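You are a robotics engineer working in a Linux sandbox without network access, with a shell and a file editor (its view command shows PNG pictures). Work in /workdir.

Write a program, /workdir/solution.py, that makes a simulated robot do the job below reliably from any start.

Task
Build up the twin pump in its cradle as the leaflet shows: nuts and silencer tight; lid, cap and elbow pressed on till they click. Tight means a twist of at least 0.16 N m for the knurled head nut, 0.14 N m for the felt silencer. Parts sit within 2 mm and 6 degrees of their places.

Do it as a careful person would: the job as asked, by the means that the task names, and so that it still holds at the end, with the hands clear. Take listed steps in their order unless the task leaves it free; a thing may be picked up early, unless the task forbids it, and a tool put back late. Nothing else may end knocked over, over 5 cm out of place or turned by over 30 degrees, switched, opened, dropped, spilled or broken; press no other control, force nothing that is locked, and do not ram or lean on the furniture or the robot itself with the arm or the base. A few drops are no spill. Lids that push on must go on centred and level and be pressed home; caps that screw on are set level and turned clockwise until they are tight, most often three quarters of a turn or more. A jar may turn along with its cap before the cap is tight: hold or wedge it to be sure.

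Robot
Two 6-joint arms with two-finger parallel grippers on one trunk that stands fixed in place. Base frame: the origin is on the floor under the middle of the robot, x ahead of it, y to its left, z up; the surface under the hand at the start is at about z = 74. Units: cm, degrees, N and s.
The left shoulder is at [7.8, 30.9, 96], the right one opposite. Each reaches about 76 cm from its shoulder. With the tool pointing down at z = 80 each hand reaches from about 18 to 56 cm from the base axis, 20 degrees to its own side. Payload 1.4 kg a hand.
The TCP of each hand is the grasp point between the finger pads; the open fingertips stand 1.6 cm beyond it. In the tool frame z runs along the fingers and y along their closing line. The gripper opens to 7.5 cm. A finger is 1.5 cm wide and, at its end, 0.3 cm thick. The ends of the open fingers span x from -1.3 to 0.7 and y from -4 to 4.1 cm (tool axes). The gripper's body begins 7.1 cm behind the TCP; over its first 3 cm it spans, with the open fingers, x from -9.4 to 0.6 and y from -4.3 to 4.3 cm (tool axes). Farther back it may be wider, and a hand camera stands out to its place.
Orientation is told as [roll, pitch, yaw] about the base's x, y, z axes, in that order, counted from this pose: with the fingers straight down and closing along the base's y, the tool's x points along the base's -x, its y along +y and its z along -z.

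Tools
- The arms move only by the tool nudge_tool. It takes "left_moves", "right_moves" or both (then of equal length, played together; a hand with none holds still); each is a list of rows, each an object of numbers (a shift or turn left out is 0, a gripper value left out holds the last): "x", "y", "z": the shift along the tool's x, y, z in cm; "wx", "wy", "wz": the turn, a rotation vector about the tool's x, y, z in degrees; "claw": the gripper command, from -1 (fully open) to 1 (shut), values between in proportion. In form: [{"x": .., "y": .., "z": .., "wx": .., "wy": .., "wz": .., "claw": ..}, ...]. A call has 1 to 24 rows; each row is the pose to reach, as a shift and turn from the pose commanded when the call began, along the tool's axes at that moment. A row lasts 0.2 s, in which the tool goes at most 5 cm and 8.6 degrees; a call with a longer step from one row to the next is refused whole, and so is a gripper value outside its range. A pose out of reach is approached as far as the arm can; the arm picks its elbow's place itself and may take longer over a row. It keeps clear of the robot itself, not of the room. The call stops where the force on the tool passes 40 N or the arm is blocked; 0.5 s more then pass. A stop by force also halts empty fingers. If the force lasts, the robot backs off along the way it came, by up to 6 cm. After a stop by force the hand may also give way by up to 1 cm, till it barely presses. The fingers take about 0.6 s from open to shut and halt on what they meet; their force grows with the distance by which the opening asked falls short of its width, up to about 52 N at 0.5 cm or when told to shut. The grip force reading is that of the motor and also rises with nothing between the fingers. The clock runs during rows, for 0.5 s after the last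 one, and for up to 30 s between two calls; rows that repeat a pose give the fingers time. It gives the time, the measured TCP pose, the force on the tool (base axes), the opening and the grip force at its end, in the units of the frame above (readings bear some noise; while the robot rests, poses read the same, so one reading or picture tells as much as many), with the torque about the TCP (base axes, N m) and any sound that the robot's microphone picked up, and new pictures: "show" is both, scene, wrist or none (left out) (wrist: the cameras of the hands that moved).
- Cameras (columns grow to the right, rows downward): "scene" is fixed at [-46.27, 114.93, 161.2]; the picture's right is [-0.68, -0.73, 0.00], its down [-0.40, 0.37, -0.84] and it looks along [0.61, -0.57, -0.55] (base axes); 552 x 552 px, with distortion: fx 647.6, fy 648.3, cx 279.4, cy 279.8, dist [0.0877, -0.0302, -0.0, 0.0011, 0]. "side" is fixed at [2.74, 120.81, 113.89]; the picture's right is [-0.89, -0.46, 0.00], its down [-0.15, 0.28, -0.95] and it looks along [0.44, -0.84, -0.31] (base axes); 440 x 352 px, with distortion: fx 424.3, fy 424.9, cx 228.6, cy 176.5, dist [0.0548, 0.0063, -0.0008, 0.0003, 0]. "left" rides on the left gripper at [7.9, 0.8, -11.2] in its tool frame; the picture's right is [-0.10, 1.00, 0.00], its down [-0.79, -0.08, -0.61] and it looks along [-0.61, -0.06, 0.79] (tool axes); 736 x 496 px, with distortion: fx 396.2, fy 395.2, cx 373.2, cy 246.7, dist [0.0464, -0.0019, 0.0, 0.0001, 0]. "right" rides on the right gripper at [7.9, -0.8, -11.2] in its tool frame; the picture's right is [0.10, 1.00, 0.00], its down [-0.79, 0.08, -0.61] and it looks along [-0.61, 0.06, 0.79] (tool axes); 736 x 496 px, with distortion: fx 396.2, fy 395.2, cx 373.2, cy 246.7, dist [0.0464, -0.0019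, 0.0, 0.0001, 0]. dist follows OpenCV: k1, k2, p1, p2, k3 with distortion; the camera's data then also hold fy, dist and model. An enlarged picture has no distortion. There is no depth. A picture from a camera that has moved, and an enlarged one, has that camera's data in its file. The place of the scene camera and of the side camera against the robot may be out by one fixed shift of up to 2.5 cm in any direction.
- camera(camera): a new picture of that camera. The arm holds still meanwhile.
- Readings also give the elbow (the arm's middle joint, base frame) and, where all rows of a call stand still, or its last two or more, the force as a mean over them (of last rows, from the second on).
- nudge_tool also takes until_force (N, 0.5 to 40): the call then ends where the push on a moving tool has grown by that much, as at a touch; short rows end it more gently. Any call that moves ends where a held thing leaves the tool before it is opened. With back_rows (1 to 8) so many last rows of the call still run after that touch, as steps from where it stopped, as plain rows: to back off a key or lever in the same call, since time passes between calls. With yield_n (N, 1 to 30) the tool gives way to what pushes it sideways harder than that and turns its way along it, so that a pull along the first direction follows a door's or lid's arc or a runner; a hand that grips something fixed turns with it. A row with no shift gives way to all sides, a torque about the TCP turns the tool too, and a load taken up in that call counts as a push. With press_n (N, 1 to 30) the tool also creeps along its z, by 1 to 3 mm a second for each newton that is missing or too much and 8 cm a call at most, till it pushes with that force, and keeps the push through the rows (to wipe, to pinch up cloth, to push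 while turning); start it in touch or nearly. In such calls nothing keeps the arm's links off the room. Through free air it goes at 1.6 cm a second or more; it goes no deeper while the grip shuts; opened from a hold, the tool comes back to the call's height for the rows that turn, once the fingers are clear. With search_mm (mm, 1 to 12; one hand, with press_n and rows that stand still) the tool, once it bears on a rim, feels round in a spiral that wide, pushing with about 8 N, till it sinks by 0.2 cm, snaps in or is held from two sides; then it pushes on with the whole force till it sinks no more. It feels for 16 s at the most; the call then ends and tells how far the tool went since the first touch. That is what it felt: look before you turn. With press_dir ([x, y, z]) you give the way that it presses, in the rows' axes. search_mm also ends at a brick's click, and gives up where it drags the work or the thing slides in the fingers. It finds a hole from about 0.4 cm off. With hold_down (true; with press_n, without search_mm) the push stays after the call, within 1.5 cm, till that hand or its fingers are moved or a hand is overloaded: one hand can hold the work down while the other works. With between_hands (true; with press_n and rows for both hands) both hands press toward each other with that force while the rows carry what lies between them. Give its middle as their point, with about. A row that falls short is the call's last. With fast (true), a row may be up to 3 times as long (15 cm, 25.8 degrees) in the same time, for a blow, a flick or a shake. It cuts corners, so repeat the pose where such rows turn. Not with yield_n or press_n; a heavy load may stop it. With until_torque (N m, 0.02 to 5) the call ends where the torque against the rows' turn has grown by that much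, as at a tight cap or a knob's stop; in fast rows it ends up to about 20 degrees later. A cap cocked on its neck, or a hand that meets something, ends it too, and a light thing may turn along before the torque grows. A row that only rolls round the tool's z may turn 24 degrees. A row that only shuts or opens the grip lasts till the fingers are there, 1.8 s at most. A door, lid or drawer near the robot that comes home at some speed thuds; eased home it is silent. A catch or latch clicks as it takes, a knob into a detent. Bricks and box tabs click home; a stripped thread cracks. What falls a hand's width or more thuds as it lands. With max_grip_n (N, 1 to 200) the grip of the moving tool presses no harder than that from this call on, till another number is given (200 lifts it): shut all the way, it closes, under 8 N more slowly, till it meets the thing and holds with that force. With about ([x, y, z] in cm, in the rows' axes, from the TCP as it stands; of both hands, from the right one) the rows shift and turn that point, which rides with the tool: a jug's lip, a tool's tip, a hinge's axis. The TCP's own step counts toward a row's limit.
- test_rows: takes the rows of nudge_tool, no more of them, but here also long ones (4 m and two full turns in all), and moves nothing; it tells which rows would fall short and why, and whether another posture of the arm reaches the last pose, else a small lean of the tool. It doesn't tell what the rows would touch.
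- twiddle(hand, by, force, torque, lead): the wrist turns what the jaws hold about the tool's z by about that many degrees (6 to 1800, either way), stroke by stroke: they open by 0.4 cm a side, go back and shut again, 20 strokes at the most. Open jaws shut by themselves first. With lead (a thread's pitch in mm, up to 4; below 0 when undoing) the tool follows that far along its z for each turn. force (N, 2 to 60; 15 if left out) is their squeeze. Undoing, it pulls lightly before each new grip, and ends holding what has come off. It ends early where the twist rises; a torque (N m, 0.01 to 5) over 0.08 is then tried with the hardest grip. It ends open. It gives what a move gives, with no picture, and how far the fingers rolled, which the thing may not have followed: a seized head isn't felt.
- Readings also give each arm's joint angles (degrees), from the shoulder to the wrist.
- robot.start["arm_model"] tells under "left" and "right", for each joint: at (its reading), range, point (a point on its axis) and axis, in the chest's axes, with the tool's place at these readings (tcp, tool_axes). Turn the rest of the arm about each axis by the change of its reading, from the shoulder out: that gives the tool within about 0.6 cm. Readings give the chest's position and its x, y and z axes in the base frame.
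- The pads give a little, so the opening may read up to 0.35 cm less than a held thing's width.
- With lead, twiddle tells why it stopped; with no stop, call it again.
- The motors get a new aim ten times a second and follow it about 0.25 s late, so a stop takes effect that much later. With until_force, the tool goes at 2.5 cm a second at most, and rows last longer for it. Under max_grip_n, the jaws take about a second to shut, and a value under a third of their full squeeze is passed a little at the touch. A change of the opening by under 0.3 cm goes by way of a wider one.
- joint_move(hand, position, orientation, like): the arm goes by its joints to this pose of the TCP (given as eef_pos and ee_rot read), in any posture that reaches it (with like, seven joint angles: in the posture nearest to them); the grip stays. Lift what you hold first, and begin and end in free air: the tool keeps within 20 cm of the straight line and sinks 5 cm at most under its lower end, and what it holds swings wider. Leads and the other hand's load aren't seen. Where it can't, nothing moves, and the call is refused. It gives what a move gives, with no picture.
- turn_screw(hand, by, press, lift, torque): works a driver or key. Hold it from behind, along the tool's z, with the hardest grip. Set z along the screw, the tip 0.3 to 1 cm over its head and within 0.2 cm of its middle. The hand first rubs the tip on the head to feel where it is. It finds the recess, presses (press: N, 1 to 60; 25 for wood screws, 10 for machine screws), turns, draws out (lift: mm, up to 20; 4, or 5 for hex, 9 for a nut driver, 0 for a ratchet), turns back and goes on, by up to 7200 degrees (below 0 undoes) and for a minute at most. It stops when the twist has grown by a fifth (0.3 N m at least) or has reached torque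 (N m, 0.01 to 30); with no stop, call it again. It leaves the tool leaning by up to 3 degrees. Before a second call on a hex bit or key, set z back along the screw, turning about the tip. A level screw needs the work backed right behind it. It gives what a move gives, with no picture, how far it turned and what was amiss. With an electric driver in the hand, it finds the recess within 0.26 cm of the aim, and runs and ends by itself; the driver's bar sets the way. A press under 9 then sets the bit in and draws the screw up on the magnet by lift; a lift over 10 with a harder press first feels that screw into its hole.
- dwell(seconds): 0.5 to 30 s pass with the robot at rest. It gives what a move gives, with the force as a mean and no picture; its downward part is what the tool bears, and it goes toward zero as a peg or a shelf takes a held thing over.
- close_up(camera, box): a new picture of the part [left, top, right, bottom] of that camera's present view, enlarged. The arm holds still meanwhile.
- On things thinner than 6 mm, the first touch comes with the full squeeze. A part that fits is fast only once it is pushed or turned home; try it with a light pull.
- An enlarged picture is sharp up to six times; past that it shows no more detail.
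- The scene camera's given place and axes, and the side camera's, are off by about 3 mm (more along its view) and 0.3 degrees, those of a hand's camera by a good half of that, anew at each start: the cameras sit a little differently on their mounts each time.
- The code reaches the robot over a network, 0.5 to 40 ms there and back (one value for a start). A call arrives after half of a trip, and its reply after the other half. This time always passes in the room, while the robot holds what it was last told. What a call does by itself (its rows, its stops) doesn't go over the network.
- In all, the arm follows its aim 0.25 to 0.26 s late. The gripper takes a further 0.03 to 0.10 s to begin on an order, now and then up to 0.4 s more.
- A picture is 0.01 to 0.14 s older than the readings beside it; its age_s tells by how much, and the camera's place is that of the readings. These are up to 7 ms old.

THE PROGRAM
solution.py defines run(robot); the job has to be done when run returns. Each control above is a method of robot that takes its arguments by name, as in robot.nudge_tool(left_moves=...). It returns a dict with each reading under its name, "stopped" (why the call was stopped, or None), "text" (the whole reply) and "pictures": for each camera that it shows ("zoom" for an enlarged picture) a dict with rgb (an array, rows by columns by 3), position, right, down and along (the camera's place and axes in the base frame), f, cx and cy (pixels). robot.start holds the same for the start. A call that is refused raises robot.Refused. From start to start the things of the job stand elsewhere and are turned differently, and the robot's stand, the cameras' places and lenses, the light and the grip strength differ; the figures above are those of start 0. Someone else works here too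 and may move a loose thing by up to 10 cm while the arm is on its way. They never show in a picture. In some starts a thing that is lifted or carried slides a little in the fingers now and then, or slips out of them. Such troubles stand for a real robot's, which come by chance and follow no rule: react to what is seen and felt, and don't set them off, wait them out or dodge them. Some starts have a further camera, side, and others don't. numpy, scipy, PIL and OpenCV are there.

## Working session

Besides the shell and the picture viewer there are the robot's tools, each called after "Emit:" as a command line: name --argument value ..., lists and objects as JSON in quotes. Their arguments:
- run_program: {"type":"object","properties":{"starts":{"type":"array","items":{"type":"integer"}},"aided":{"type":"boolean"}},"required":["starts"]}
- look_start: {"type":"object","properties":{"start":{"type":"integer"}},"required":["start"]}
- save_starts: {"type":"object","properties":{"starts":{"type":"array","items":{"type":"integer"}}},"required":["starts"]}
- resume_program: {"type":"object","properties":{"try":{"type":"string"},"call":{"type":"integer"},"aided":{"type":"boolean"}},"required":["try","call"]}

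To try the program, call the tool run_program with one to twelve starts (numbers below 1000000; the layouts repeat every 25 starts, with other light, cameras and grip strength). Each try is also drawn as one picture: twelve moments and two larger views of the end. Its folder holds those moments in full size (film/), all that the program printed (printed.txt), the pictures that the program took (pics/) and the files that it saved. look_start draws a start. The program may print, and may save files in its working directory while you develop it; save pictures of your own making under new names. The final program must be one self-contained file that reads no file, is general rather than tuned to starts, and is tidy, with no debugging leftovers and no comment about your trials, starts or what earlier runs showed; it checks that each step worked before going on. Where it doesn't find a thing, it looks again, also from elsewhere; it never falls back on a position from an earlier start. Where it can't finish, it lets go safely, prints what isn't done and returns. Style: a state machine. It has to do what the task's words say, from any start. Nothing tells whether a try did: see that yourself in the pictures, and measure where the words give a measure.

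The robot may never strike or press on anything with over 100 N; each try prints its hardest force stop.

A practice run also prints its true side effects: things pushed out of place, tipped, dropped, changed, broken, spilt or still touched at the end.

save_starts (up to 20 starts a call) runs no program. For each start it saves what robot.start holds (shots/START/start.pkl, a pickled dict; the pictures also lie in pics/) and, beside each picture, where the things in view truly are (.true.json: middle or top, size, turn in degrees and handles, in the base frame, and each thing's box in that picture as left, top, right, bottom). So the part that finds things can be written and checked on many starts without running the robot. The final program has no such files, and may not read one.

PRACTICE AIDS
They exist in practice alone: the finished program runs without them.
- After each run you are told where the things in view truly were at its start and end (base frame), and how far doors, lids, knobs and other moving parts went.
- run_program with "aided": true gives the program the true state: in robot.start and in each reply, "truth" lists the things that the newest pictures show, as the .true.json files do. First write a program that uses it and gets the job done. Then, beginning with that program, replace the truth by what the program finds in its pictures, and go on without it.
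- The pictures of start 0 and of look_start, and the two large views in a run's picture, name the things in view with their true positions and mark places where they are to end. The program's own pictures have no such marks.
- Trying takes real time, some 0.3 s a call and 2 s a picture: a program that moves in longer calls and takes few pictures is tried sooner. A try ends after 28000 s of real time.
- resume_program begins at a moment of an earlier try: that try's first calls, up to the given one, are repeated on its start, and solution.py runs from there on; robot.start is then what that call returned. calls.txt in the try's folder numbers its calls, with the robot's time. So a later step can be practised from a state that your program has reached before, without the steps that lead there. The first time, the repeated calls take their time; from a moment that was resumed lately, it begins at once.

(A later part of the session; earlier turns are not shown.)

```bash
cd /workdir && cat src/f_bench.py src/c_parts_kinds.py
```

```text
# ---------------------------------------------------------------- what stands on the table

def upright_poses(places, yaws, z):
    """Level poses at each of the places with each of the yaws."""
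    poses = np.array([pose([0, 0, z], yaw=yaw) for yaw in yaws])[None].repeat(len(places), 0)
    poses[..., :2, 3] = np.asarray(places)[:, None, :2]
    return poses.reshape(-1, 4, 4)


class Bench:
    """What is known of the table: the pump with its fitted parts, the loose parts and the furniture."""

    NEAR_EDGE = 16.5
    BARE_PUMP = pump_shape()

    def __init__(self, gauge):
        self.gauge = gauge
        self.loose, self.fitted, self.fixtures = [], [], []
        self.leaflets = self.votes = None

    # -- the pump and the furniture

    def find_pump(self, view, camera):
        """Looks for the cradle anywhere on the table. Returns the fit of the pump, or None."""
        poses = inverse(camera) @ upright_poses(np.mgrid[25:70, -60:60].reshape(2, -1).T, [0], BED)
        match, shown = CRADLE_PAINT.match(view, poses)
        best = np.argmax(match * (shown > 0.6))
        fit = Fit(view, self.BARE_PUMP, poses[best], spread([1.5, 1.5, 1.0], [1.0, 1.0, 3.0])).run()
        return fit if match[best] > 0.55 and fit.score > 0.55 else None

    def place_pump(self, where):
        self.gauge.place_pump(pose([*where[:2, 3], BED], yaw=yaw_of(where)))
        places = np.mgrid[16:32:1.0, -48:49:1.5].reshape(2, -1).T + where[:2, 3]
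        self.leaflets = upright_poses(places, range(-12, 13, 3), TABLE)
        self.votes = np.zeros(len(self.leaflets))

    def note_leaflet(self, view, camera, cover):
        """Adds up, for each place where the leaflet may stand, how well its rim fits this picture."""
        hidden = self.mask(view, camera, Shape().add(cover, camera), 25.0)
        inward = unit(np.clip(LEAFLET_RIM, [0.6, -20, 2], [14.3, 20, 26]) - LEAFLET_RIM)
        poses = inverse(camera) @ self.leaflets
        for points, gain, loss in ((LEAFLET_RIM + 0.9 * inward, 1, 1), (LEAFLET_RIM - 1.1 * inward, -1, 0)):
            seen = points @ poses[:, :3, :3].transpose(0, 2, 1) + poses[:, None, :3, 3]
            pixels = view.project(seen)
            cells = pixels.clip(0, view.size - 1).astype(int)
            shown = view.holds(pixels) & (seen[..., 2] > 5) & ~hidden[cells[..., 1], cells[..., 0]]
            paper = view.colour("paper", pixels)
            self.votes += (shown * (gain * paper - loss * (1 - paper))).sum(1)

    def furniture(self):
        """The robot's trunk, the wall, the rails at the table's ends and the leaflet."""
        shape = Shape().add(TRUNK)
        if self.leaflets is None:
            return shape
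        x, y = self.gauge.pump[:2, 3]
        shape.prism(outline(4, 300, 0, (x + 49, y)), TABLE, 200)
        for end in (y - 66, y + 67):
            shape.prism(outline(80, 6, 0, (x + 12, end)), TABLE, TABLE + 5)
            shape.prism(outline(10, 8, 0, (x + 45, end)), TABLE, 200)
        likely = self.leaflets[self.votes >= self.votes.max() - 3]
        corners = LEAFLET.solids[0].corners
        return shape.solid(np.concatenate([carry(where, corners) for where in likely[::len(likely) // 40 + 1]]))

    def assembly(self, without=None):
        """The pump with the parts fitted so far, in its own frame."""
        shape = Shape().add(self.BARE_PUMP)
        for part in self.fitted:
            if part is not without:
                shape.add(part.kind.shape, part.pose)
        return shape

    def obstacles(self, without=None):
        shape = self.furniture()
        if self.leaflets is None:
            return shape.prism(outline(70, 200, 0, (55, 0)), TABLE, TABLE + 19)
        shape.add(self.assembly(without), self.gauge.pump, edges=False)
        for fixture, where in self.fixtures:
            shape.add(fixture, where, edges=False)
        for part in self.loose:
            if part is not without:
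                shape.add(part.kind.shape, part.pose, edges=False)
        return shape

    def blinds(self):
        """What may hide loose parts."""
        return self.furniture().add(self.assembly(), self.gauge.pump, edges=False)

    def floor(self, spacing):
        """A grid over the table top that is within reach, and which of its points are free of furniture."""
        x, y = self.gauge.pump[:2, 3]
        grid = np.stack(np.meshgrid(np.arange(self.NEAR_EDGE + 1, x + 42, spacing), np.arange(y - 60, y + 61, spacing),
                                    [TABLE], indexing="ij"), -1)[:, :, 0]
        reach = np.hypot(grid[..., 0] - 6, np.abs(grid[..., 1]) - 30)
        return grid, (reach < 79) & (np.abs(carry(inverse(self.gauge.pump), grid)[..., :2]) > [6.5, 11.3]).any(-1)

    # -- loose parts

    @staticmethod
    def mask(view, camera, blinds, depth=None):
        """The pixels at which something stands before the table."""
        columns, rows = np.meshgrid(*(np.arange(0, count, 4) + 1.5 for count in view.size))
        rays = view.rays(np.c_[columns.ravel(), rows.ravel()]) @ camera[:3, :3].T
        if depth is None:
            depth = ((camera[2, 3] - TABLE - 0.1) / np.maximum(-rays[:, 2], 0.2))[:, None]
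        hidden = blinds.hides(camera[:3, 3], camera[:3, 3] + rays * depth, 0.12).reshape(columns.shape)
        return cv2.dilate(hidden.astype(np.uint8), np.ones((2, 2))).repeat(4, 0).repeat(4, 1) > 0

    @staticmethod
    def well_seen(lens, camera, points, far=55.0):
        """Which of these points lie in the picture, near enough and steeply enough below the camera."""
        seen = carry(inverse(camera), points)
        distance = np.linalg.norm(seen, axis=-1)
        steep = camera[2, 3] - points[..., 2] > np.minimum(0.012 * distance, 0.55) * distance
        return (seen[..., 2] > 4) & lens.holds(lens.project(seen)) & (distance < far) & steep

    def candidates(self, view, camera, hidden, kind, rest):
        """Poses at which the colours of this kind show, the best first."""
        spacing = 0.3 if kind.radius < 3 else 0.45
        grid, free = self.floor(spacing)
        colour, probes, _ = kind.paint.groups[0]
        tops = grid + UP * (rest + probes[0, :, 2].mean())
        free &= self.well_seen(view, camera, tops)
        pixels = view.project(carry(inverse(camera), tops[free]))
        cells = pixels.astype(int)
        coloured = np.zeros(free.shape, np.uint8)
        coloured[free] = (view.colour(colour, pixels) > 0.5) & ~hidden[cells[:, 1], cells[:, 0]]
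        away = cv2.distanceTransform(1 - coloured, cv2.DIST_L2, 3) * spacing
        hollow = kind in (SLEEVE, GASKET)
        poses = upright_poses(grid[free & (away < (2.6 if hollow else 0.5))], range(0, kind.period or 1, 15), TABLE + rest)
        match, shown = kind.paint.match(view, inverse(camera) @ poses, hidden)
        match *= (shown > 0.65) * (0.9 + 0.1 * shown)
        order = np.argsort(-match)[:(match > 0.72).sum()]
        return poses[order]

    def scan(self, view, camera, cover, kinds):
        """Brings the list of loose parts up to date with a picture, looking for parts of these kinds."""
        hidden = self.mask(view, camera, self.blinds().add(cover, camera))
        eye, found, explained = camera[:3, 3], [], Shape()
        for part in self.loose:
            if part.kind not in kinds:
                explained.add(part.body(), part.pose, edges=False)
        for kind, rest in [(kind, rest) for kind in KINDS if kind in kinds for rest in kind.rests]:
            poses = self.candidates(view, camera, hidden, kind, rest)
            for _ in range(6):
                rays = poses[:, :3, 3] + UP * kind.height - eye
                poses = poses[~explained.hides(eye, eye + rays * (TABLE - eye[2]) / rays[:, 2:], 0.2)]
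                if not len(poses):
                    break
                for part in self.identify(view, camera, cover, hidden, Part(kind, poses[0], rest)):
                    found.append(part)
                    explained.add(part.body(), part.pose, edges=False)
                poses = poses[np.linalg.norm(poses[:, :2, 3] - poses[0, :2, 3], axis=1) > 0.6 * kind.radius + 0.6]
        for part in list(self.loose):
            if part not in found and self.should_show(view, camera, hidden, part):
                self.loose.remove(part)
        ranked = sorted(dict.fromkeys(found + self.loose), key=lambda part: -part.rank)
        self.loose = []
        for part in ranked:
            if all(norm((part.place - other.place)[:2]) > 0.55 * max(part.kind.radius, other.kind.radius) + 0.7
                   for other in self.loose):
                self.loose.append(part)

    def identify(self, view, camera, cover, hidden, part):
        """The part that truly lies near this supposed one, in a list; the list is empty if there is none."""
        kind, distance = part.kind, norm(part.place - camera[:3, 3])
        worth = 1 / (1 + (distance / 70) ** 2)
        for known in self.loose:
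            turned = abs(wrap(yaw_of(known.pose) - yaw_of(part.pose), kind.period)) if kind.period else 0
            if known.kind is kind and norm(known.place - part.place) < 1.0 and turned < 15 and known.rank > 0.8 * worth:
                return [known]
        doubt = spread([0.35, 0.35, 0.12], [0.5, 0.5, 8 if kind.period else 0.1])
        fit = Fit(view, kind.shape, inverse(camera) @ part.pose, doubt, cover).run(1, 400)
        match = kind.paint.match(view, fit.pose[None], hidden)[0][0]
        part.pose, part.rank = camera @ fit.pose, fit.score * match * worth
        return [part] if fit.score > 0.62 and match > 0.75 else []

    def should_show(self, view, camera, hidden, part):
        """Tells whether nothing keeps this part from showing in the picture, and yet its colours don't."""
        corners = carry(part.pose, part.kind.hull)
        others = Shape()
        for other in self.loose:
            if other is not part:
                others.add(other.kind.shape, other.pose, edges=False)
        if not self.well_seen(view, camera, corners, 45).all() or others.hides(camera[:3, 3], corners, 0.5).any():
            return False
        near = upright_poses(part.place[:2] + np.mgrid[-1:1.1:0.25, -1:1.1:0.25].reshape(2, -1).T,
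                             [yaw_of(part.pose)], part.place[2])
        match, shown = part.kind.paint.match(view, inverse(camera) @ near, hidden)
        return shown.min() > 0.95 and match.max() < 0.6

    def note_fixtures(self):
        """The pipe's holder and the gaskets' stands stay where these parts were first seen."""
        for part in self.loose:
            if part.fixture:
                self.fixtures = [(shape, where) for shape, where in self.fixtures if norm((where[:3, 3] - part.place)[:2]) > 4]
                self.fixtures.append((part.fixture, shifted(part.level, -part.rest * UP)))


def dots(z, *points):
    """Points at one height, each with its mirror images about both axes."""
    return at_height(np.unique([(sx * x, sy * y) for x, y in points for sx in (-1, 1) for sy in (-1, 1)], axis=0), z)


def hoop(radius, z, centre=(0, 0), count=12):
    return at_height(circle(radius, centre, count), z)


def surroundings(points, height, colour="mat"):
    """The paint group that asks for this colour all round a thing."""
    return colour, 0.85, at_height(points[:, :2], 0), at_height(points[:, :2], height)


class Kind:
    """One kind of part.

    period: the turn after which it looks the same, 0 if it is round.
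    grips: for each closing line, its yaw against the part's y, the part's width along it, its middle,
        and how far above the part's foot the fingertips stay.
    lead: how far above its seat it first meets the pump.
    fastening: what makes it fast, if anything: "click" or "screw".
    rests: the heights over the table at which it may lie.
    rim: the height of the edge behind which a finger can rake it in; None if it would fall over.
    holes: x, y and radius of the holes in its top that take a fingertip's corner.
    """

    def __init__(self, name, shape, paint, period, grips, lead, fastening=None, rests=(0.0,), rim=None, holes=()):
        self.name, self.shape, self.paint, self.period = name, shape, paint, period
        self.grips, self.lead, self.fastening, self.rests = grips, lead, fastening, rests
        self.rim, self.holes = rim, holes
        corners = np.concatenate([solid.corners for solid in shape.solids])
        self.hull = corners[ConvexHull(corners).vertices]
        self.height = corners[:, 2].max()
        self.radius = np.linalg.norm(corners[:, :2], axis=1).max()
        low, high = corners.min(0), corners.max(0)
        lattice = np.array(list(itertools.product(*(np.linspace(a, b, int((b - a) / 1.6) + 2) for a, b in zip(low, high)))))
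        radial = np.linalg.norm(lattice[:, :2], axis=1, keepdims=True)
        self.bulk = np.c_[lattice[:, :2] * np.minimum(self.radius / np.maximum(radial, 1e-6), 1), lattice[:, 2]]

    def alike(self, where):
        """All poses in which the part lies as it does in this one."""
        return np.array([where @ pose(yaw=yaw) for yaw in np.arange(0, 360, self.period or 15)])

    def extent(self, direction, starts=np.zeros(2)):
        """How far the part's outline lies from these points, in a level direction of its own frame."""
        planes = ConvexHull(self.hull[:, :2]).equations
        planes = planes[planes[:, :2] @ direction[:2] > 0.05]
        return ((-planes[:, 2] - starts @ planes[:, :2].T) / (planes[:, :2] @ direction[:2])).min(-1)

    def grasps(self, tilts):
        """The ways to hold the part with the tool leaning by these angles about its closing line."""
        found = []
        for (yaw, width, middle, floor), tilt in itertools.product(self.grips, tilts):
            for way in (0, 180) if self.period == 360 else (0,):
                rotation = leaning(yaw + way, tilt)
                nip = rotation @ [0.55 * np.clip(tilt / 25, -1, 1), 0, 1.5]
                tool = pose([-nip[0], middle - nip[1], floor - tip_corners(rotation)[:, 2].min()], rotation)
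                found.append(Grasp(inverse(tool), width, tilt, self.height - floor))
        return found


def tip_corners(rotations, width=0.0):
    """From the TCP to the outer corners of the fingers' ends, in base axes."""
    corners = np.array([(x, y * (width / 2 + 0.3), z) for x, z in ((0.6, 1.5), (-0.8, 1.35)) for y in (-1, 1)])
    return corners @ np.swapaxes(rotations, -1, -2)


def finger_ends(width):
    """Points along the edges of the fingers' ends, in the tool frame."""
    loops = [np.array([(0.63, 0.6 * outer, -0.4), (0.6, 0.3 * outer, 1.5), (0.6, 0, 1.5), (0.6, 0.3 * outer, 1.5),
                       (-0.8, 0.3 * outer, 1.35), (-2.1, 0.6 * outer, -0.4)]) for outer in (0, 1)]
    points = np.concatenate([np.linspace(a, b, int(norm(b - a) / 0.07) + 1) for loop in loops for a, b in zip(loop, loop[1:])])
    return np.r_[points + [0, width / 2, 0], points * [1, -1, 1] - [0, width / 2, 0]]


class Grasp:
    """A way to hold a part: `hold` is the part's pose in the tool frame, `depth` how far the fingers reach down it.

    With `sway`, the tool comes at the part leaning toward one finger, and the part squares up as the fingers shut.
    """

    def __init__(self, hold, width, tilt, depth, play=1.5, sway=0.0):
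        self.hold, self.width, self.tilt, self.depth, self.sway = hold, width, tilt, depth, sway
        self.wide, self.loose = min(width + play, 7.5), width + 0.6
        self.aside = swung(np.array([0, 0, 1.3]), [sway, 0, 0])

    def swayed(self, sway):
        return Grasp(self.hold, self.width, self.tilt, self.depth, sway=sway)

    def tool(self, where):
        """The tool's pose at the part."""
        return pose(UP * np.radians(abs(self.sway)) * (self.wide / 2 - 0.4)) @ where @ inverse(self.hold) @ self.aside


class Part:
    def __init__(self, kind, where, rest=0.0, rank=1.0):
        self.kind, self.pose, self.rest, self.rank = kind, where, rest, rank

    @property
    def place(self):
        return self.pose[:3, 3]

    @property
    def level(self):
        """Its pose, set flat on what it rests on."""
        return pose([*self.place[:2], TABLE + self.rest], yaw=yaw_of(self.pose))

    @property
    def fixture(self):
        """The holder or the stand that it rests on, if any."""
        return {PIPE: HOLDER, GASKET: STAND}.get(self.kind) if self.rest else None

    def body(self):
        """Its solids together with those of its fixture."""
        return Shape().add(self.kind.shape).add(self.fixture or Shape(), pose(-self.rest * UP))


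AROUND_PLAN = dots(0, (5.1, 0), (5.1, 1.6), (3.6, 3.5), (1.8, 3.5), (0, 3.5))
HEAD_FACE = dots(2.2, (2.4, 0), (3.7, 1.9), (2.0, 2.2), (2.5, 1.0))
STUD_HOLES = [(x, 0, 0.33) for x in STUDS]
HEAD_HOLES = [(0, -1.6, 0.5), (0, 1.2, 0.5)] + STUD_HOLES
BRASS_PORT = ("yellow", 0.45, hoop(0.62, 2.15, (0, -1.6), 8), hoop(0.35, 2.1, (0, -1.6), 8), hoop(0.8, 2.2, (0, -1.6), 8))

CAPACITOR = Kind("capacitor", capacitor_shape(),
                 Paint(("dark", 0.75, hoop(0.7, 6.4)), ("not dark", 0.6, hoop(1.3, 6.35), hoop(1.5, 5.5)),
                       surroundings(circle(2.1, corners=12), 6.3)),
                 0, [(0, 3.0, 0, 3.6)], 2.22)
LID = Kind("lid", lid_shape(),
           Paint(("yellow", 0.9, dots(1.08, (0, 0), (1.2, 1.5), (1.3, 0), (0, 1.6))),
                 surroundings(dots(0, (2.2, 0), (2.2, 1.4), (1.1, 2.5), (0, 2.5)), 1.08, "not yellow")),
           180, [(0, 4.0, 0, 0.15), (90, 3.4, 0, 0.15)], 0.5, "click", rim=1.08)
CAP = Kind("cap", cap_shape(),
           Paint(("plain", 0.85, np.r_[hoop(0.6, 1.9), hoop(1.35, 1.9)]), ("dark", 0.5, hoop(1.35, 1.9)),
                 surroundings(circle(2.4, corners=12), 1.9)),
           0, [(0, 3.55, 0, 0.4)], 1.48, "click", rim=1.88)
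SLEEVE = Kind("sleeve", sleeve_shape(),
              Paint(("dark", 0.7, hoop(2.4, 3.2, count=16), hoop(2.35, 2.0, count=16)),
                    surroundings(circle(3.1, corners=16), 3.2)),
              0, [(0, 5.0, 0, 1.0)], 2.6, rim=3.2, holes=[(0, 0, 2.3)])
PLATE = Kind("valve plate", plate_shape(),
             Paint(("light", 0.85, dots(0.98, (2.3, 0), (3.7, 1.9), (2.0, 2.2), (0.7, 2.1))),
                   ("not yellow", 0.95, dots(0.98, (0.6, 1.6), (0, 2.2), (0, 1.0))), surroundings(AROUND_PLAN, 0.98)),
             180, [(0, 5.6, 0, 0.15)], 4.36, rim=0.98, holes=STUD_HOLES)
REED = Kind("reed valve", reed_shape(),
            Paint(("blue", 0.75, dots(0.77, (0, 0), (0.45, 0.2), (1.45, 0.2))),
                  surroundings(dots(0, (2.3, 0), (1.4, 1.2)), 0.77, "not blue")),
            180, [(90, 3.41, 0, 0.08), (0, 1.2, 0, 0.24)], 0.72, rim=0.77)
GASKET = Kind("gasket", gasket_shape(),
              Paint(("red", 0.85, dots(0.29, (0, 2.3), (1.8, 2.3), (3.4, 1.7), (3.4, 0.9))),
                    ("not red", 0.9, dots(0.29, (1.5, 1.0), (0, 0))), surroundings(AROUND_PLAN, 0.29, "not red")),
              180, [(0, 5.6, 0, -0.1)], 3.42, rests=(1.7, 0.0), rim=0.29)
BLACK_HEAD = Kind("black head", head_shape(),
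                  Paint(("dark", 0.85, HEAD_FACE), BRASS_PORT, surroundings(AROUND_PLAN, 2.19)),
                  360, [(0, 5.6, 0, 0.6)], 3.12, rim=2.19, holes=HEAD_HOLES)
SILVER_HEAD = Kind("silver head", head_shape(),
                   Paint(("light", 0.8, HEAD_FACE), BRASS_PORT, surroundings(AROUND_PLAN, 2.19)),
                   360, [(0, 5.6, 0, 0.6)], 3.12, rim=2.19, holes=HEAD_HOLES)
NUT = Kind("nut", nut_shape(),
           Paint(("plain", 0.8, hoop(0.68, 1.4, count=8)), surroundings(circle(1.6, corners=10), 1.4)),
           0, [(0, 2.06, 0, 0.35)], 1.02, "screw", rim=1.4, holes=[(0, 0, 0.32)])
ELBOW = Kind("elbow", elbow_shape(),
             Paint(("yellow", 0.7, dots(2.73, (0.4, 0.4), (0, 0))),
                   ("blue", 0.45, *([(x, y, z) for x, z in circle(0.7, (0, 2.02), 8)[1:4]] for y in (-1.8, -2.0, -2.2))),
                   surroundings(dots(0, (1.4, 0), (1.3, 1.3)), 2.73, "not yellow")),
             360, [(90, 1.556, 0, 1.1), (0, 2.9, -0.67, 1.1)], 0.73, "click")
SILENCER = Kind("silencer", silencer_shape(),
                Paint(("paper", 0.8, hoop(0.7, 5.6, count=8)), ("dark", 0.7, hoop(1.45, 5.4)),
                      surroundings(circle(2.2, corners=12), 5.4, "not dark")),
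                0, [(0, 3.22, 0, 3.2)], 0.72, "screw")
PIPE = Kind("pipe", pipe_shape(),
            Paint(("copper", 0.75, dots(3.6, (0, 0), (0, 1.2), (0, 2.4), (0, 3.6))),
                  ("not copper", 0.9, dots(3.6, (0, 5.6), (1.1, 0), (1.1, 1.8)))),
            180, [(90, 0.93, 0, 2.3)], 0.86, rests=(0.3,))
KINDS = (GASKET, PIPE, BLACK_HEAD, SILVER_HEAD, PLATE, LID, SILENCER, CAPACITOR, SLEEVE, ELBOW, REED, CAP, NUT)

CRADLE_PAINT = Paint(("copper", 0.4, dots(0.77, (5.8, 0), (5.8, 3), (5.8, 8.5), (4, 10.5), (1.5, 10.5))),
                     ("not mat", 0.9, dots(10.7, (0, 6), (3, 4.5), (3, 7.5), (0, 0))),
                     ("not copper", 0.95, dots(0, (7.5, 0), (7.5, 5), (7.5, 10), (0, 12.3), (4, 12.3))))
LEAFLET_RIM = np.array([(0, y, 1.0) for y in range(-20, 21, 4)] + [(14.9, y, 27.0) for y in range(-20, 21, 4)]
                       + [(14.9 * k / 8, y, 1 + 26 * k / 8) for k in range(1, 8) for y in (-21, 21)])
TRUNK = Shape().prism(outline(24.5, 87, 0, (4.2, 0)), 79.3, 86.2)
LEAFLET, HOLDER = leaflet_shape(), holder_shape()
STAND = Shape().prism(outline(12.4, 9.4), 0, 0.7).prism(outline(6.5, 3.4), 0, 1.65)
```

```bash
cd /workdir && cat src/d_arm.py src/e_route.py
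```

```text
# ---------------------------------------------------------------- the arms

class Chain:
    """The links of one arm. All methods take any number of postures at once."""

    UPPER, FORE, BEND, WRIST, HAND, ASIDE = 26.4, 25.23, 13.77, 7.39, 16.64, 4.39
    LOW = np.array([-148.0, -88.0, BEND + 11, -88.0, 2.0, -118.0])
    HIGH = np.array([173.0, 118.0, 175.0, 88.0, 178.0, 118.0])

    def __init__(self, side):
        self.sign = 1.0 if side == "right" else -1.0
        self.foot = np.array([6.0, -30.0 * self.sign, 96.0])

    def forward(self, joints):
        """The places and the axes of the joints, and the tool's pose."""
        swing, lift, elbow, nod, sway, roll = np.radians(np.moveaxis(np.asarray(joints, float), -1, 0))[..., None]
        out = np.cos(swing) * [1, 0, 0] + np.sin(swing) * [0, self.sign, 0]
        across = np.cross(UP, out)

        def lean(angle):
            return np.sin(angle) * out + np.cos(angle) * UP
        pitch = lift + elbow + nod
        shoulder = self.foot + 2 * out
        middle = shoulder + self.UPPER * lean(lift)
        wrist = middle + self.FORE * lean(lift + elbow - np.radians(self.BEND))
        knuckle = wrist + self.WRIST * lean(pitch)
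        z = lean(pitch) * np.sin(sway) + across * self.sign * np.cos(sway)
        flat = lean(pitch + np.pi / 2)
        x = flat * np.cos(roll) + np.cross(z, flat) * self.sign * np.sin(roll)
        tool = np.zeros(z.shape[:-1] + (4, 4))
        tool[..., :3, :] = np.stack([x, np.cross(z, x), z, knuckle + self.HAND * z + self.ASIDE * x], -1)
        tool[..., 3, 3] = 1
        places = np.stack([shoulder - 2 * out, shoulder, middle, wrist, knuckle, knuckle], -2)
        axes = np.stack([self.sign * np.cross(out, across), across, across, across, self.sign * flat, self.sign * z], -2)
        return places, axes, tool

    def tool(self, joints):
        return self.forward(joints)[2]

    def solve(self, tool):
        """The joint angles for a pose of the tool; out of reach, the elbow is straight."""
        x, z = tool[..., :3, 0], tool[..., :3, 2]
        knuckle = tool[..., :3, 3] - self.HAND * z - self.ASIDE * x - self.foot
        out = unit(knuckle * [1, 1, 0])
        pitch = np.arctan2((z * out).sum(-1), z[..., 2]) % (2 * np.pi)
        sway = np.arcsin(np.clip((z * np.cross(UP, out)).sum(-1), -1, 1))
        far = (knuckle * out).sum(-1) - 2 - self.WRIST * np.sin(pitch)
        high = knuckle[..., 2] - self.WRIST * np.cos(pitch)
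        fold = (far ** 2 + high ** 2 - self.UPPER ** 2 - self.FORE ** 2) / (2 * self.UPPER * self.FORE)
        fold = np.arccos(np.clip(fold, -1, 1))
        lift = np.arctan2(far, high) - np.arctan2(self.FORE * np.sin(fold), self.UPPER + self.FORE * np.cos(fold))
        elbow = fold + np.radians(self.BEND)
        flat = out * np.cos(pitch)[..., None] - UP * np.sin(pitch)[..., None]
        roll = np.arctan2((x * np.cross(z, flat)).sum(-1), (x * flat).sum(-1))
        return np.degrees(np.stack([self.sign * np.arctan2(out[..., 1], out[..., 0]), lift, elbow, pitch - lift - elbow,
                                    np.pi / 2 - self.sign * sway, self.sign * roll], -1))

    def slack(self, joints):
        """Degrees left to the nearest joint limit."""
        return np.minimum(joints - self.LOW, self.HIGH - joints).min(-1)

    def rates(self, joints, point):
        """How a point that rides with the tool shifts and turns for each joint's degree, in base axes."""
        places, axes, _ = self.forward(joints)
        return np.r_[np.radians(np.cross(axes, point - places)).T, axes.T]

    def torques(self, joints):
        """The torque of the arm's weight on each joint, in N m."""
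        places, axes, tool = self.forward(joints)
        hand = tool[..., :3, :] @ [-2, 0, -12, 1]
        masses = ((places[..., 1:3, :].mean(-2), 1.0, 2), (places[..., 2:4, :].mean(-2), 1.0, 3),
                  (places[..., 4, :], 0.6, 4), (hand, 0.7, 6))
        return sum((np.cross(where[..., None, :] - places, -0.098 * mass * UP) * axes).sum(-1) * (np.arange(6) < count)
                   for where, mass, count in masses)


class Gauge:
    """Kalman filter of how the true arms differ from their readings, and of where the pump stands.

    Per arm it holds the joints' zero errors and their give under load, a step of the arm's foot,
    a step of the tool, and a further step of the tool that holds only near the present posture.
    """

    ZERO, GIVE, FOOT, TOOL, LOCAL = (slice(6 * k, 6 * k + 6) for k in range(5))
    PUMP = slice(60, 66)
    LOCAL_DOUBT = np.array([0.06, 0.06, 0.06, 0.2, 0.2, 0.2])

    def __init__(self):
        doubt = np.r_[[2.6] * 6, 0.01, 0.12, 0.25, 0.5, 0.5, 0.4, 0.15, 0.15, 0.15, 0.3, 0.6, 0.2,
                      0.08, 0.08, 0.12, 0.25, 0.25, 0.25, self.LOCAL_DOUBT]
        state = np.zeros(30)
        state[self.GIVE] = 0.0, 0.03, 0.1, 0.6, 1.0, 0.4
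        self.state = np.r_[state, state, np.zeros(6)]
        self.doubt = np.diag(np.r_[doubt, doubt, np.full(6, 1e-3)] ** 2)
        self.pump_origin = None

    @property
    def pump(self):
        return self.pump_origin @ step(self.state[self.PUMP])

    def place_pump(self, where):
        self.pump_origin = where
        self.state[self.PUMP] = 0
        self.doubt[self.PUMP, :] = self.doubt[:, self.PUMP] = 0
        self.doubt[self.PUMP, self.PUMP] = spread([2, 2, 0.06], [0.1, 0.1, 4])

    def learn(self, rows, total, offset, left):
        """Takes in a result `offset` with covariance `left`, where `total` was its covariance beforehand."""
        gain = self.doubt @ rows.T @ np.linalg.inv(total)
        self.state += gain @ offset
        self.doubt -= gain @ (total - left) @ gain.T
        self.doubt = (self.doubt + self.doubt.T) / 2

    def fade(self, first, keep):
        """Lets the local step of the arm whose states begin at `first` fade after a move."""
        local = np.arange(first + self.LOCAL.start, first + self.LOCAL.stop)
        self.state[local] *= keep
        self.doubt[local, :] *= keep
        self.doubt[:, local] *= keep
        self.doubt[local, local] += (1 - keep ** 2) * self.LOCAL_DOUBT ** 2


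class Arm:
    """One arm: its readings, its true pose, and moves that allow for the friction in its joints."""

    OPEN = 7.5
    TIPS = np.array([0.0, 0.0, 1.5])
    FRICTION = np.array([0.22, 0.72, 0.52, 0.5, 0.5, 0.38])
    PLAY = np.array([0.15, 0.03, 0.0, 0.0, 0.08, 0.03])
    JERK = np.array([0.08, 0.14, 0.14, 0.14, 0.08, 0.12])
    SAG = np.array([0.4, 1.2, 1.0, 1.0, 3.0, 2.0])
    STIFFNESS = np.radians([80, 80, 80, 10, 10, 10])
    SUBSETS = np.array(list(itertools.product((0.0, 1.0), repeat=6)))

    def __init__(self, robot, side, gauge):
        self.robot, self.side, self.gauge = robot, side, gauge
        self.chain = Chain(side)
        self.first = 0 if side == "left" else 30
        self.mount = camera_mount(side)
        self.friction, self.sag = self.FRICTION.copy(), np.zeros(6)
        self.joints, self.clicks = None, 0
        self.take(robot.start)
        self.aim, self.astray = self.joints.copy(), True
        # The joints' errors are known to all but cancel at the fingertips.
        posture = np.array([0.0, 26.0, 94.0, 60.0, 90.0, 0.0])
        rows = self.sensitivity(posture)[:3]
        miss = step_of(inverse(self.true(posture)) @ shifted(self.chain.tool(posture), -0.4 * UP))[:3]
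        total, noise = rows @ gauge.doubt @ rows.T, 0.3 ** 2 * np.eye(3)
        share = total @ np.linalg.inv(total + noise)
        gauge.learn(rows, total, share @ miss, share @ noise)

    # -- readings and true poses

    def take(self, reply):
        turned = Rotation.from_euler("xyz", reply[self.side + "_ee_rot"], degrees=True).as_matrix()
        joints = self.chain.solve(pose(reply[self.side + "_eef_pos"], turned @ DOWNWARD))
        if self.joints is not None:
            self.gauge.fade(self.first, 0.98 * np.exp(-norm(joints - self.joints) / 25))
        self.joints = joints
        self.width = float(reply[self.side + "_width"])
        self.force = np.array(reply[self.side + "_wrist_force"], float)
        self.reply = reply
        heard = reply.get("text", "").partition("heard:")[2]
        self.clicks += "snap" in heard or "click" in heard

    def errors(self, part):
        return self.gauge.state[self.first:self.first + 30][part]

    def foot_step(self):
        foot = pose(self.chain.foot)
        return foot @ step(self.errors(Gauge.FOOT)) @ inverse(foot)

    def bend(self, joints):
        return self.errors(Gauge.ZERO) + self.errors(Gauge.GIVE) * self.chain.torques(joints)

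    def true(self, joints):
        """The tool's true pose at these readings."""
        return self.foot_step() @ self.chain.tool(joints + self.bend(joints)) @ step(
            self.errors(Gauge.TOOL) + self.errors(Gauge.LOCAL))

    def joints_for(self, tool):
        """The readings at which the tool truly has this pose."""
        links = self.chain.solve(inverse(self.foot_step()) @ tool @ inverse(
            step(self.errors(Gauge.TOOL) + self.errors(Gauge.LOCAL))))
        return links - self.bend(links - self.errors(Gauge.ZERO))

    def slack(self, joints):
        return np.minimum(self.chain.slack(joints), (joints + self.bend(joints))[..., 2] - Chain.LOW[2])

    @property
    def links(self):
        """The readings less the play in the gears."""
        return self.joints - self.PLAY * np.clip((self.aim - self.joints) / 0.3, -1, 1)

    @property
    def tool(self):
        return self.true(self.links)

    @property
    def camera(self):
        return self.tool @ self.mount

    def sensitivity(self, joints):
        """How the tool's true pose, as a step in its own frame, changes with the gauge's states."""
        tool = self.true(joints)
        rates = np.kron(np.eye(2), tool[:3, :3].T) @ self.chain.rates(joints + self.bend(joints), tool[:3, 3])
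        rows = np.zeros((6, len(self.gauge.state)))
        rows[:, self.first:self.first + 30] = np.c_[
            rates, rates * self.chain.torques(joints), adjoint(inverse(tool) @ pose(self.chain.foot)), np.eye(6), np.eye(6)]
        return rows

    # -- moves

    def claw(self, width):
        return float(np.clip(1 - 2 * width / self.OPEN, -1, 1))

    def send(self, aims, width=None, **options):
        """Plays these joint aims as rows of one call."""
        back = inverse(self.chain.tool(self.aim))
        rows = [dict(zip(("x", "y", "z", "wx", "wy", "wz"), map(float, step_of(back @ tool))))
                for tool in self.chain.tool(np.array(aims))]
        if width is not None:
            rows = [dict(row, claw=self.claw(width)) for row in rows]
        self.take(self.robot.nudge_tool(**{self.side + "_moves": rows}, **options))
        self.aim = np.array(aims[-1])
        if self.reply["stopped"]:
            self.aim = self.joints.copy()
        elif "out of reach" in self.reply["text"] or np.abs(self.aim - self.joints).max() > 14:
            self.aim, self.astray = self.joints.copy(), True
        return self.reply

    def leads(self, way):
        """How far the aims must run ahead for the joints to move this way against their friction."""
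        return np.where(way == 0, self.aim - self.joints, self.sag + way * self.friction)

    def learn_leads(self, way):
        """Takes note of how far the joints lag after they have moved this way in free air."""
        miss = self.aim - self.joints - self.leads(way)
        usual = miss.clip(-0.4, 0.4)
        self.sag = np.clip(self.sag + 0.15 * usual + 0.7 * (miss - usual).clip(-self.SAG / 2, self.SAG / 2), -self.SAG, self.SAG)
        self.friction = np.clip(self.friction + 0.06 * usual * way, 0.5 * self.FRICTION, 1.6 * self.FRICTION)

    def strain(self, force, point, joints):
        """How far the aims must lie beyond the joints for a point of the tool to push with this force."""
        rates = self.chain.rates(joints, carry(self.chain.tool(joints), point))
        return np.degrees(rates[:3].T @ force) / 100 / self.STIFFNESS

    def follow(self, path, pace=4.0, push=None, **options):
        """Moves through these readings, gently at both ends, at `pace` cm a row at most. False if stopped.

        With `push`, the fingertips bear down with so many newtons all along.
        """
        path, stride = np.r_[[self.joints], path], 3 if options.get("fast") else 1
        tools = self.chain.tool(path)
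        shifts = np.linalg.norm(np.diff(tools[:, :3, 3], axis=0), axis=1)
        turns = Rotation.from_matrix(tools[:-1, :3, :3].transpose(0, 2, 1) @ tools[1:, :3, :3]).magnitude()
        swings = np.abs(np.diff(path[:, :3], axis=0)).max(1)
        needs = [shifts / pace, np.degrees(turns) / min(1.7 * pace + 1, 7.5 * stride), swings / min(1.5 + 2 * pace, 8)]
        run = np.r_[0, np.cumsum(np.max(needs, 0) + 1e-6)]
        ease = 2.5 if path[-1, 2] < 70 and run[-1] > 1.5 else 1.0
        count = int(np.ceil(run[-1] + (1 + ease) / 2))
        speeds = np.minimum(np.minimum(np.arange(count) + 0.5, (np.arange(count)[::-1] + 0.5) / ease), 1.0)
        marks = np.r_[0, np.cumsum(speeds)] * run[-1] / speeds.sum()
        stations = np.stack([np.interp(marks, run, column) for column in path.T], 1)
        aims, turning, change = [], stations[0], np.zeros(6)
        idle = self.aim - self.joints if push is None else self.sag
        for station in stations[1:]:
            moved = np.abs(station - turning) > 0.08
            change = np.where(moved, np.where((station - turning) * change > 0, change, 0) + station - turning, change)
            turning = np.where(moved, station, turning)
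            aims.append(station + np.where(change == 0, idle, self.leads(np.sign(change)))
                        + self.strain(-(push or 0) * UP, self.TIPS, station))
        while len(aims):
            rows = self.short_rows(aims, stride)
            aims = rows[24:]
            if self.send(rows[:24], **options)["stopped"]:
                return False
        if push is None and run[-1] > 3:
            self.learn_leads(np.sign(change) * (np.abs(change) > 1))
        return True

    def short_rows(self, aims, stride=1):
        """Keeps the aims short of a straight elbow, and splits rows that would be refused as too long."""
        rows, pending = [self.aim], list(np.maximum(aims, Chain.LOW - 1.5)[::-1])
        while pending:
            move = step_of(inverse(self.chain.tool(rows[-1])) @ self.chain.tool(pending[-1]))
            if max(norm(move[:3]) / 4.8, norm(move[3:]) / 8.4) > stride:
                pending.append((rows[-1] + pending[-1]) / 2)
            else:
                rows.append(pending.pop())
        return rows[1:]

    def glide(self, goal, pace=1.5, **options):
        """Moves the tool straight to a true pose. False if it was stopped."""
        return self.follow(self.joints_for(between(self.tool, goal)), pace, **options)

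    def eased(self, tools):
        """The readings along these poses, as far as they go, with the tool leaning outward where the arm needs it."""
        across = np.cross(unit((tools[0, :3, 3] - self.chain.foot) * [1, 1, 0]), UP) @ tools[0, :3, :3]
        joints = self.joints_for(tools[:, None] @ np.array([swung(self.TIPS, lean * across) for lean in range(25)]))
        fits = self.slack(joints) > min(self.slack(self.joints) - 0.3, 1.0)
        count = max(np.argmin(np.r_[fits.any(1), False]), 1)
        return joints[np.arange(count), np.maximum.accumulate(fits.argmax(1))[:count]]

    def miss(self, goal, point):
        """What is left to go, in base axes, at a point of the tool."""
        tool = self.tool
        return np.r_[carry(goal, point) - carry(tool, point), turn_of(goal[:3, :3] @ tool[:3, :3].T)]

    def rates(self, point):
        return self.chain.rates(self.joints, carry(self.chain.tool(self.joints), point))

    def best_change(self, miss, point, scales):
        """The change of the joints that best removes the miss, sparing joints whose jerks would do more harm."""
        rates = self.rates(point) / scales[:, None]
        used = rates * self.SUBSETS[:, None, :]
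        changes = np.linalg.solve(used.transpose(0, 2, 1) @ used + 0.02 * np.eye(6),
                                  (used.transpose(0, 2, 1) @ (miss / scales))[..., None])[..., 0]
        costs = ((changes @ rates.T - miss / scales) ** 2).sum(1) + self.SUBSETS @ ((self.JERK * rates) ** 2).sum(0)
        return changes[np.argmin(costs[1:]) + 1]

    def creep(self, goal, point, scales):
        """One small move toward a true pose, in free air."""
        change = self.best_change(self.miss(goal, point), point, scales)
        before, way = self.joints, np.sign(change)
        aim = self.links + change + self.leads(way) + self.PLAY * way
        aim = np.where(way * (aim - self.aim) < np.abs(change) * 0.6, self.aim + 0.6 * change, aim)
        self.send(self.short_rows([np.where(way == 0, self.aim, aim)]))
        self.learn_leads(way * (way * (self.joints - before) > 0.25))

    def settle(self, goal, point=(0, 0, 0), across=0.06, along=0.12, angle=1.0, tries=8):
        """Brings a point of the tool to its place in free air, within these bounds. True if it got there."""
        scales = np.array([across, across, along, angle, angle, 0.7 * angle])
        for attempt in range(tries + 1):
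            miss = self.miss(goal, point) / scales
            if max(norm(miss[:2]), abs(miss[2]), norm(miss[3:])) < 1 + 0.08 * attempt:
                return True
            if attempt < tries:
                self.creep(goal, point, scales)
        return False

    def bear(self, force, point):
        """Makes a point of the tool push with this force, in base axes, from where it is."""
        aim = self.joints + self.sag + self.strain(force, point, self.joints)
        self.send(self.short_rows([(self.aim + aim) / 2, aim]))

    def relax(self):
        self.bear(np.zeros(3), self.TIPS)

    def grip(self, width, rows=1, **options):
        return self.send([self.aim] * rows, width, **options)

    def regain(self):
        """Makes the aim known again after the robot has moved it by itself. Needs free air."""
        aim = self.chain.tool(self.aim)
        angles = Rotation.from_matrix(aim[:3, :3] @ DOWNWARD).as_euler("xyz", degrees=True)
        self.take(self.robot.joint_move(hand=self.side, position=aim[:3, 3].tolist(), orientation=angles.tolist(),
                                        like=list(self.reply[self.side + "_joint angles"])))
        self.astray, self.sag = False, np.zeros(6)

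    # -- pictures

    def picture(self):
        return View(self.robot.camera(camera=self.side)["pictures"][self.side])

    def close_up(self, lens, points, sharpness=55.0):
        """An enlarged picture of these points of the camera's frame, with at most so many pixels to the cm."""
        pixels = lens.project(points).clip(0, lens.size - 1)
        least = lens.focal[0] / (sharpness * points[:, 2].mean())
        size = np.clip(max((np.ptp(pixels, axis=0) / lens.size).max() * 1.1, least), 0.17, 1) * lens.size
        corner = np.clip((pixels.min(0) + pixels.max(0) - size) / 2, 0, lens.size - size)
        box = [int(value) for value in np.r_[corner, corner + size]]
        return View(self.robot.close_up(camera=self.side, box=box)["pictures"]["zoom"])


# ---------------------------------------------------------------- room to move

class Space:
    """The room that an arm has among obstacles, with a given opening and load."""

    ROOMY, HIGH = 1.7, 7.8

    def __init__(self, arm, obstacles, width, load=None):
        self.arm, self.obstacles = arm, obstacles
        self.hand = self.centres, self.radii = hand_balls(arm.side, width)
        self.low = self.centres[:, 2] > -0.5
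        if load is not None:
            self.centres = np.r_[self.centres, load]
            self.radii = np.r_[self.radii, np.zeros(len(load))]
            self.low = np.r_[self.low, np.ones(len(load), bool)]

    def gaps(self, joints, enough=ROOMY, graze=0.0):
        """The narrowest gap at each posture. Fingertips and load may come `graze` nearer to the table."""
        return np.minimum(*self.room(joints, enough, graze))

    def room(self, joints, enough=ROOMY, graze=0.0):
        """For each posture, the gap to the obstacles and the height over the table."""
        tools = self.arm.true(joints)
        centres = self.centres @ tools[:, :3, :3].transpose(0, 2, 1) + tools[:, None, :3, 3]
        places, axes, _ = self.arm.chain.forward(joints)
        motor = -self.arm.chain.sign * axes[:, 4]
        links = [places[:, 2] + share * (places[:, 3] - places[:, 2]) for share in (0.3, 0.5, 0.7, 0.85, 1.0)]
        links += [places[:, 3:5].mean(1), places[:, 4] + 3.5 * motor, places[:, 4] + 6.5 * motor]
        centres = np.concatenate([centres, np.stack(links, 1)], 1)
        radii = np.r_[self.radii, np.full(len(links), 4.6)]
        above = centres[..., 2] - radii - TABLE + graze * np.r_[self.low, np.zeros(len(links))]
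        gaps = np.minimum(self.obstacles.gaps(centres, radii, enough).min(1), self.own_gaps(joints, enough))
        return gaps, above.min(1)

    def own_gaps(self, joints, enough):
        """How near the hand comes to the trunk and to its own arm, by the readings, as the robot itself judges it."""
        (centres, radii), (places, _, tools) = self.hand, self.arm.chain.forward(joints)
        centres = centres @ tools[:, :3, :3].transpose(0, 2, 1) + tools[:, None, :3, 3]
        upper, offsets = unit(places[:, 2:3] - places[:, 1:2]), centres - places[:, 1:2]
        along = (offsets * upper).sum(2, keepdims=True).clip(0, Chain.UPPER)
        gaps = [np.linalg.norm(offsets - along * upper, axis=2) - radii - 5.5,
                np.linalg.norm((centres - self.arm.chain.foot)[..., :2], axis=2) - radii - 6.6,
                TRUNK.gaps(centres, radii, enough + 0.9) - 0.9]
        return np.min(gaps, (0, 2))

    def route(self, start, goal):
        """Readings along a clear way between two postures, or None."""
        ends = np.array([start, goal])
        end_gaps, end_heights = self.room(ends)
        end_places = self.arm.chain.tool(ends)[:, :3, 3]
        if end_gaps[1] < -0.4 or self.arm.slack(goal) < -1.5:
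            return None

        def leg(a, b):
            count = int(np.abs((b - a) * [1.0, 1.0, 0.8, 0.5, 0.4, 0.3]).max() / 1.2) + 1
            return a + np.outer(np.arange(1, count + 1) / count, b - a)

        def clear(joints):
            away = np.linalg.norm(self.arm.chain.tool(joints)[:, None, :3, 3] - end_places, axis=2)
            gaps, heights = self.room(joints)
            roomy = gaps >= np.minimum((end_gaps - 0.15 + 0.15 * away).min(1), self.ROOMY - 0.2)
            high = heights >= np.minimum((end_heights - 0.5 + 0.25 * away).min(1), self.HIGH)
            return roomy & high & (self.arm.slack(joints) > min(self.arm.slack(ends).min() - 0.1, 0))

        if clear(leg(start, goal)).all():
            return leg(start, goal)
        random = np.random.default_rng(0)
        for count, wander in ((60, 1.0), (150, 1.6)):
            nodes = start + np.outer(random.uniform(-0.5, 1.5, count).clip(0, 1), goal - start)
            change = random.normal(size=(count, 6)) * [4, 0, 9, 6, 4, 8] * wander
            change[:, 1] = -random.uniform(2, 32 * wander, count)
            change[:, 3] -= change[:, 1] * random.uniform(0.3, 1, count) + change[:, 2]
            nodes = nodes + change
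            raised = np.array([shifted(tool, UP * rise) for tool in self.arm.true(ends) for rise in (2, 4, 7, 11, 16)])
            nodes = np.r_[self.arm.joints_for(raised), nodes]
            nodes = nodes[self.arm.slack(nodes) > 3]
            nodes = np.r_[ends, nodes[clear(nodes)]]
            lengths = np.linalg.norm((nodes[:, None] - nodes) * [1.0, 1.0, 0.8, 0.5, 0.4, 0.3], axis=2) + 4
            lengths[0, 1] = lengths[1, 0] = np.inf
            checked = set()
            for _ in range(4 * count):
                total, before = dijkstra(np.where(np.isfinite(lengths), lengths, 0), indices=1, return_predecessors=True)
                if not np.isfinite(total[0]):
                    break
                stops = [0]
                while stops[-1] != 1:
                    stops.append(before[stops[-1]])
                for a, b in zip(stops, stops[1:]):
                    if (a, b) not in checked and not clear(leg(nodes[a], nodes[b])).all():
                        lengths[a, b] = lengths[b, a] = np.inf
                        break
                    checked.add((a, b))
                else:
                    return np.concatenate([leg(nodes[a], nodes[b]) for a, b in zip(stops, stops[1:])])
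        return None
```

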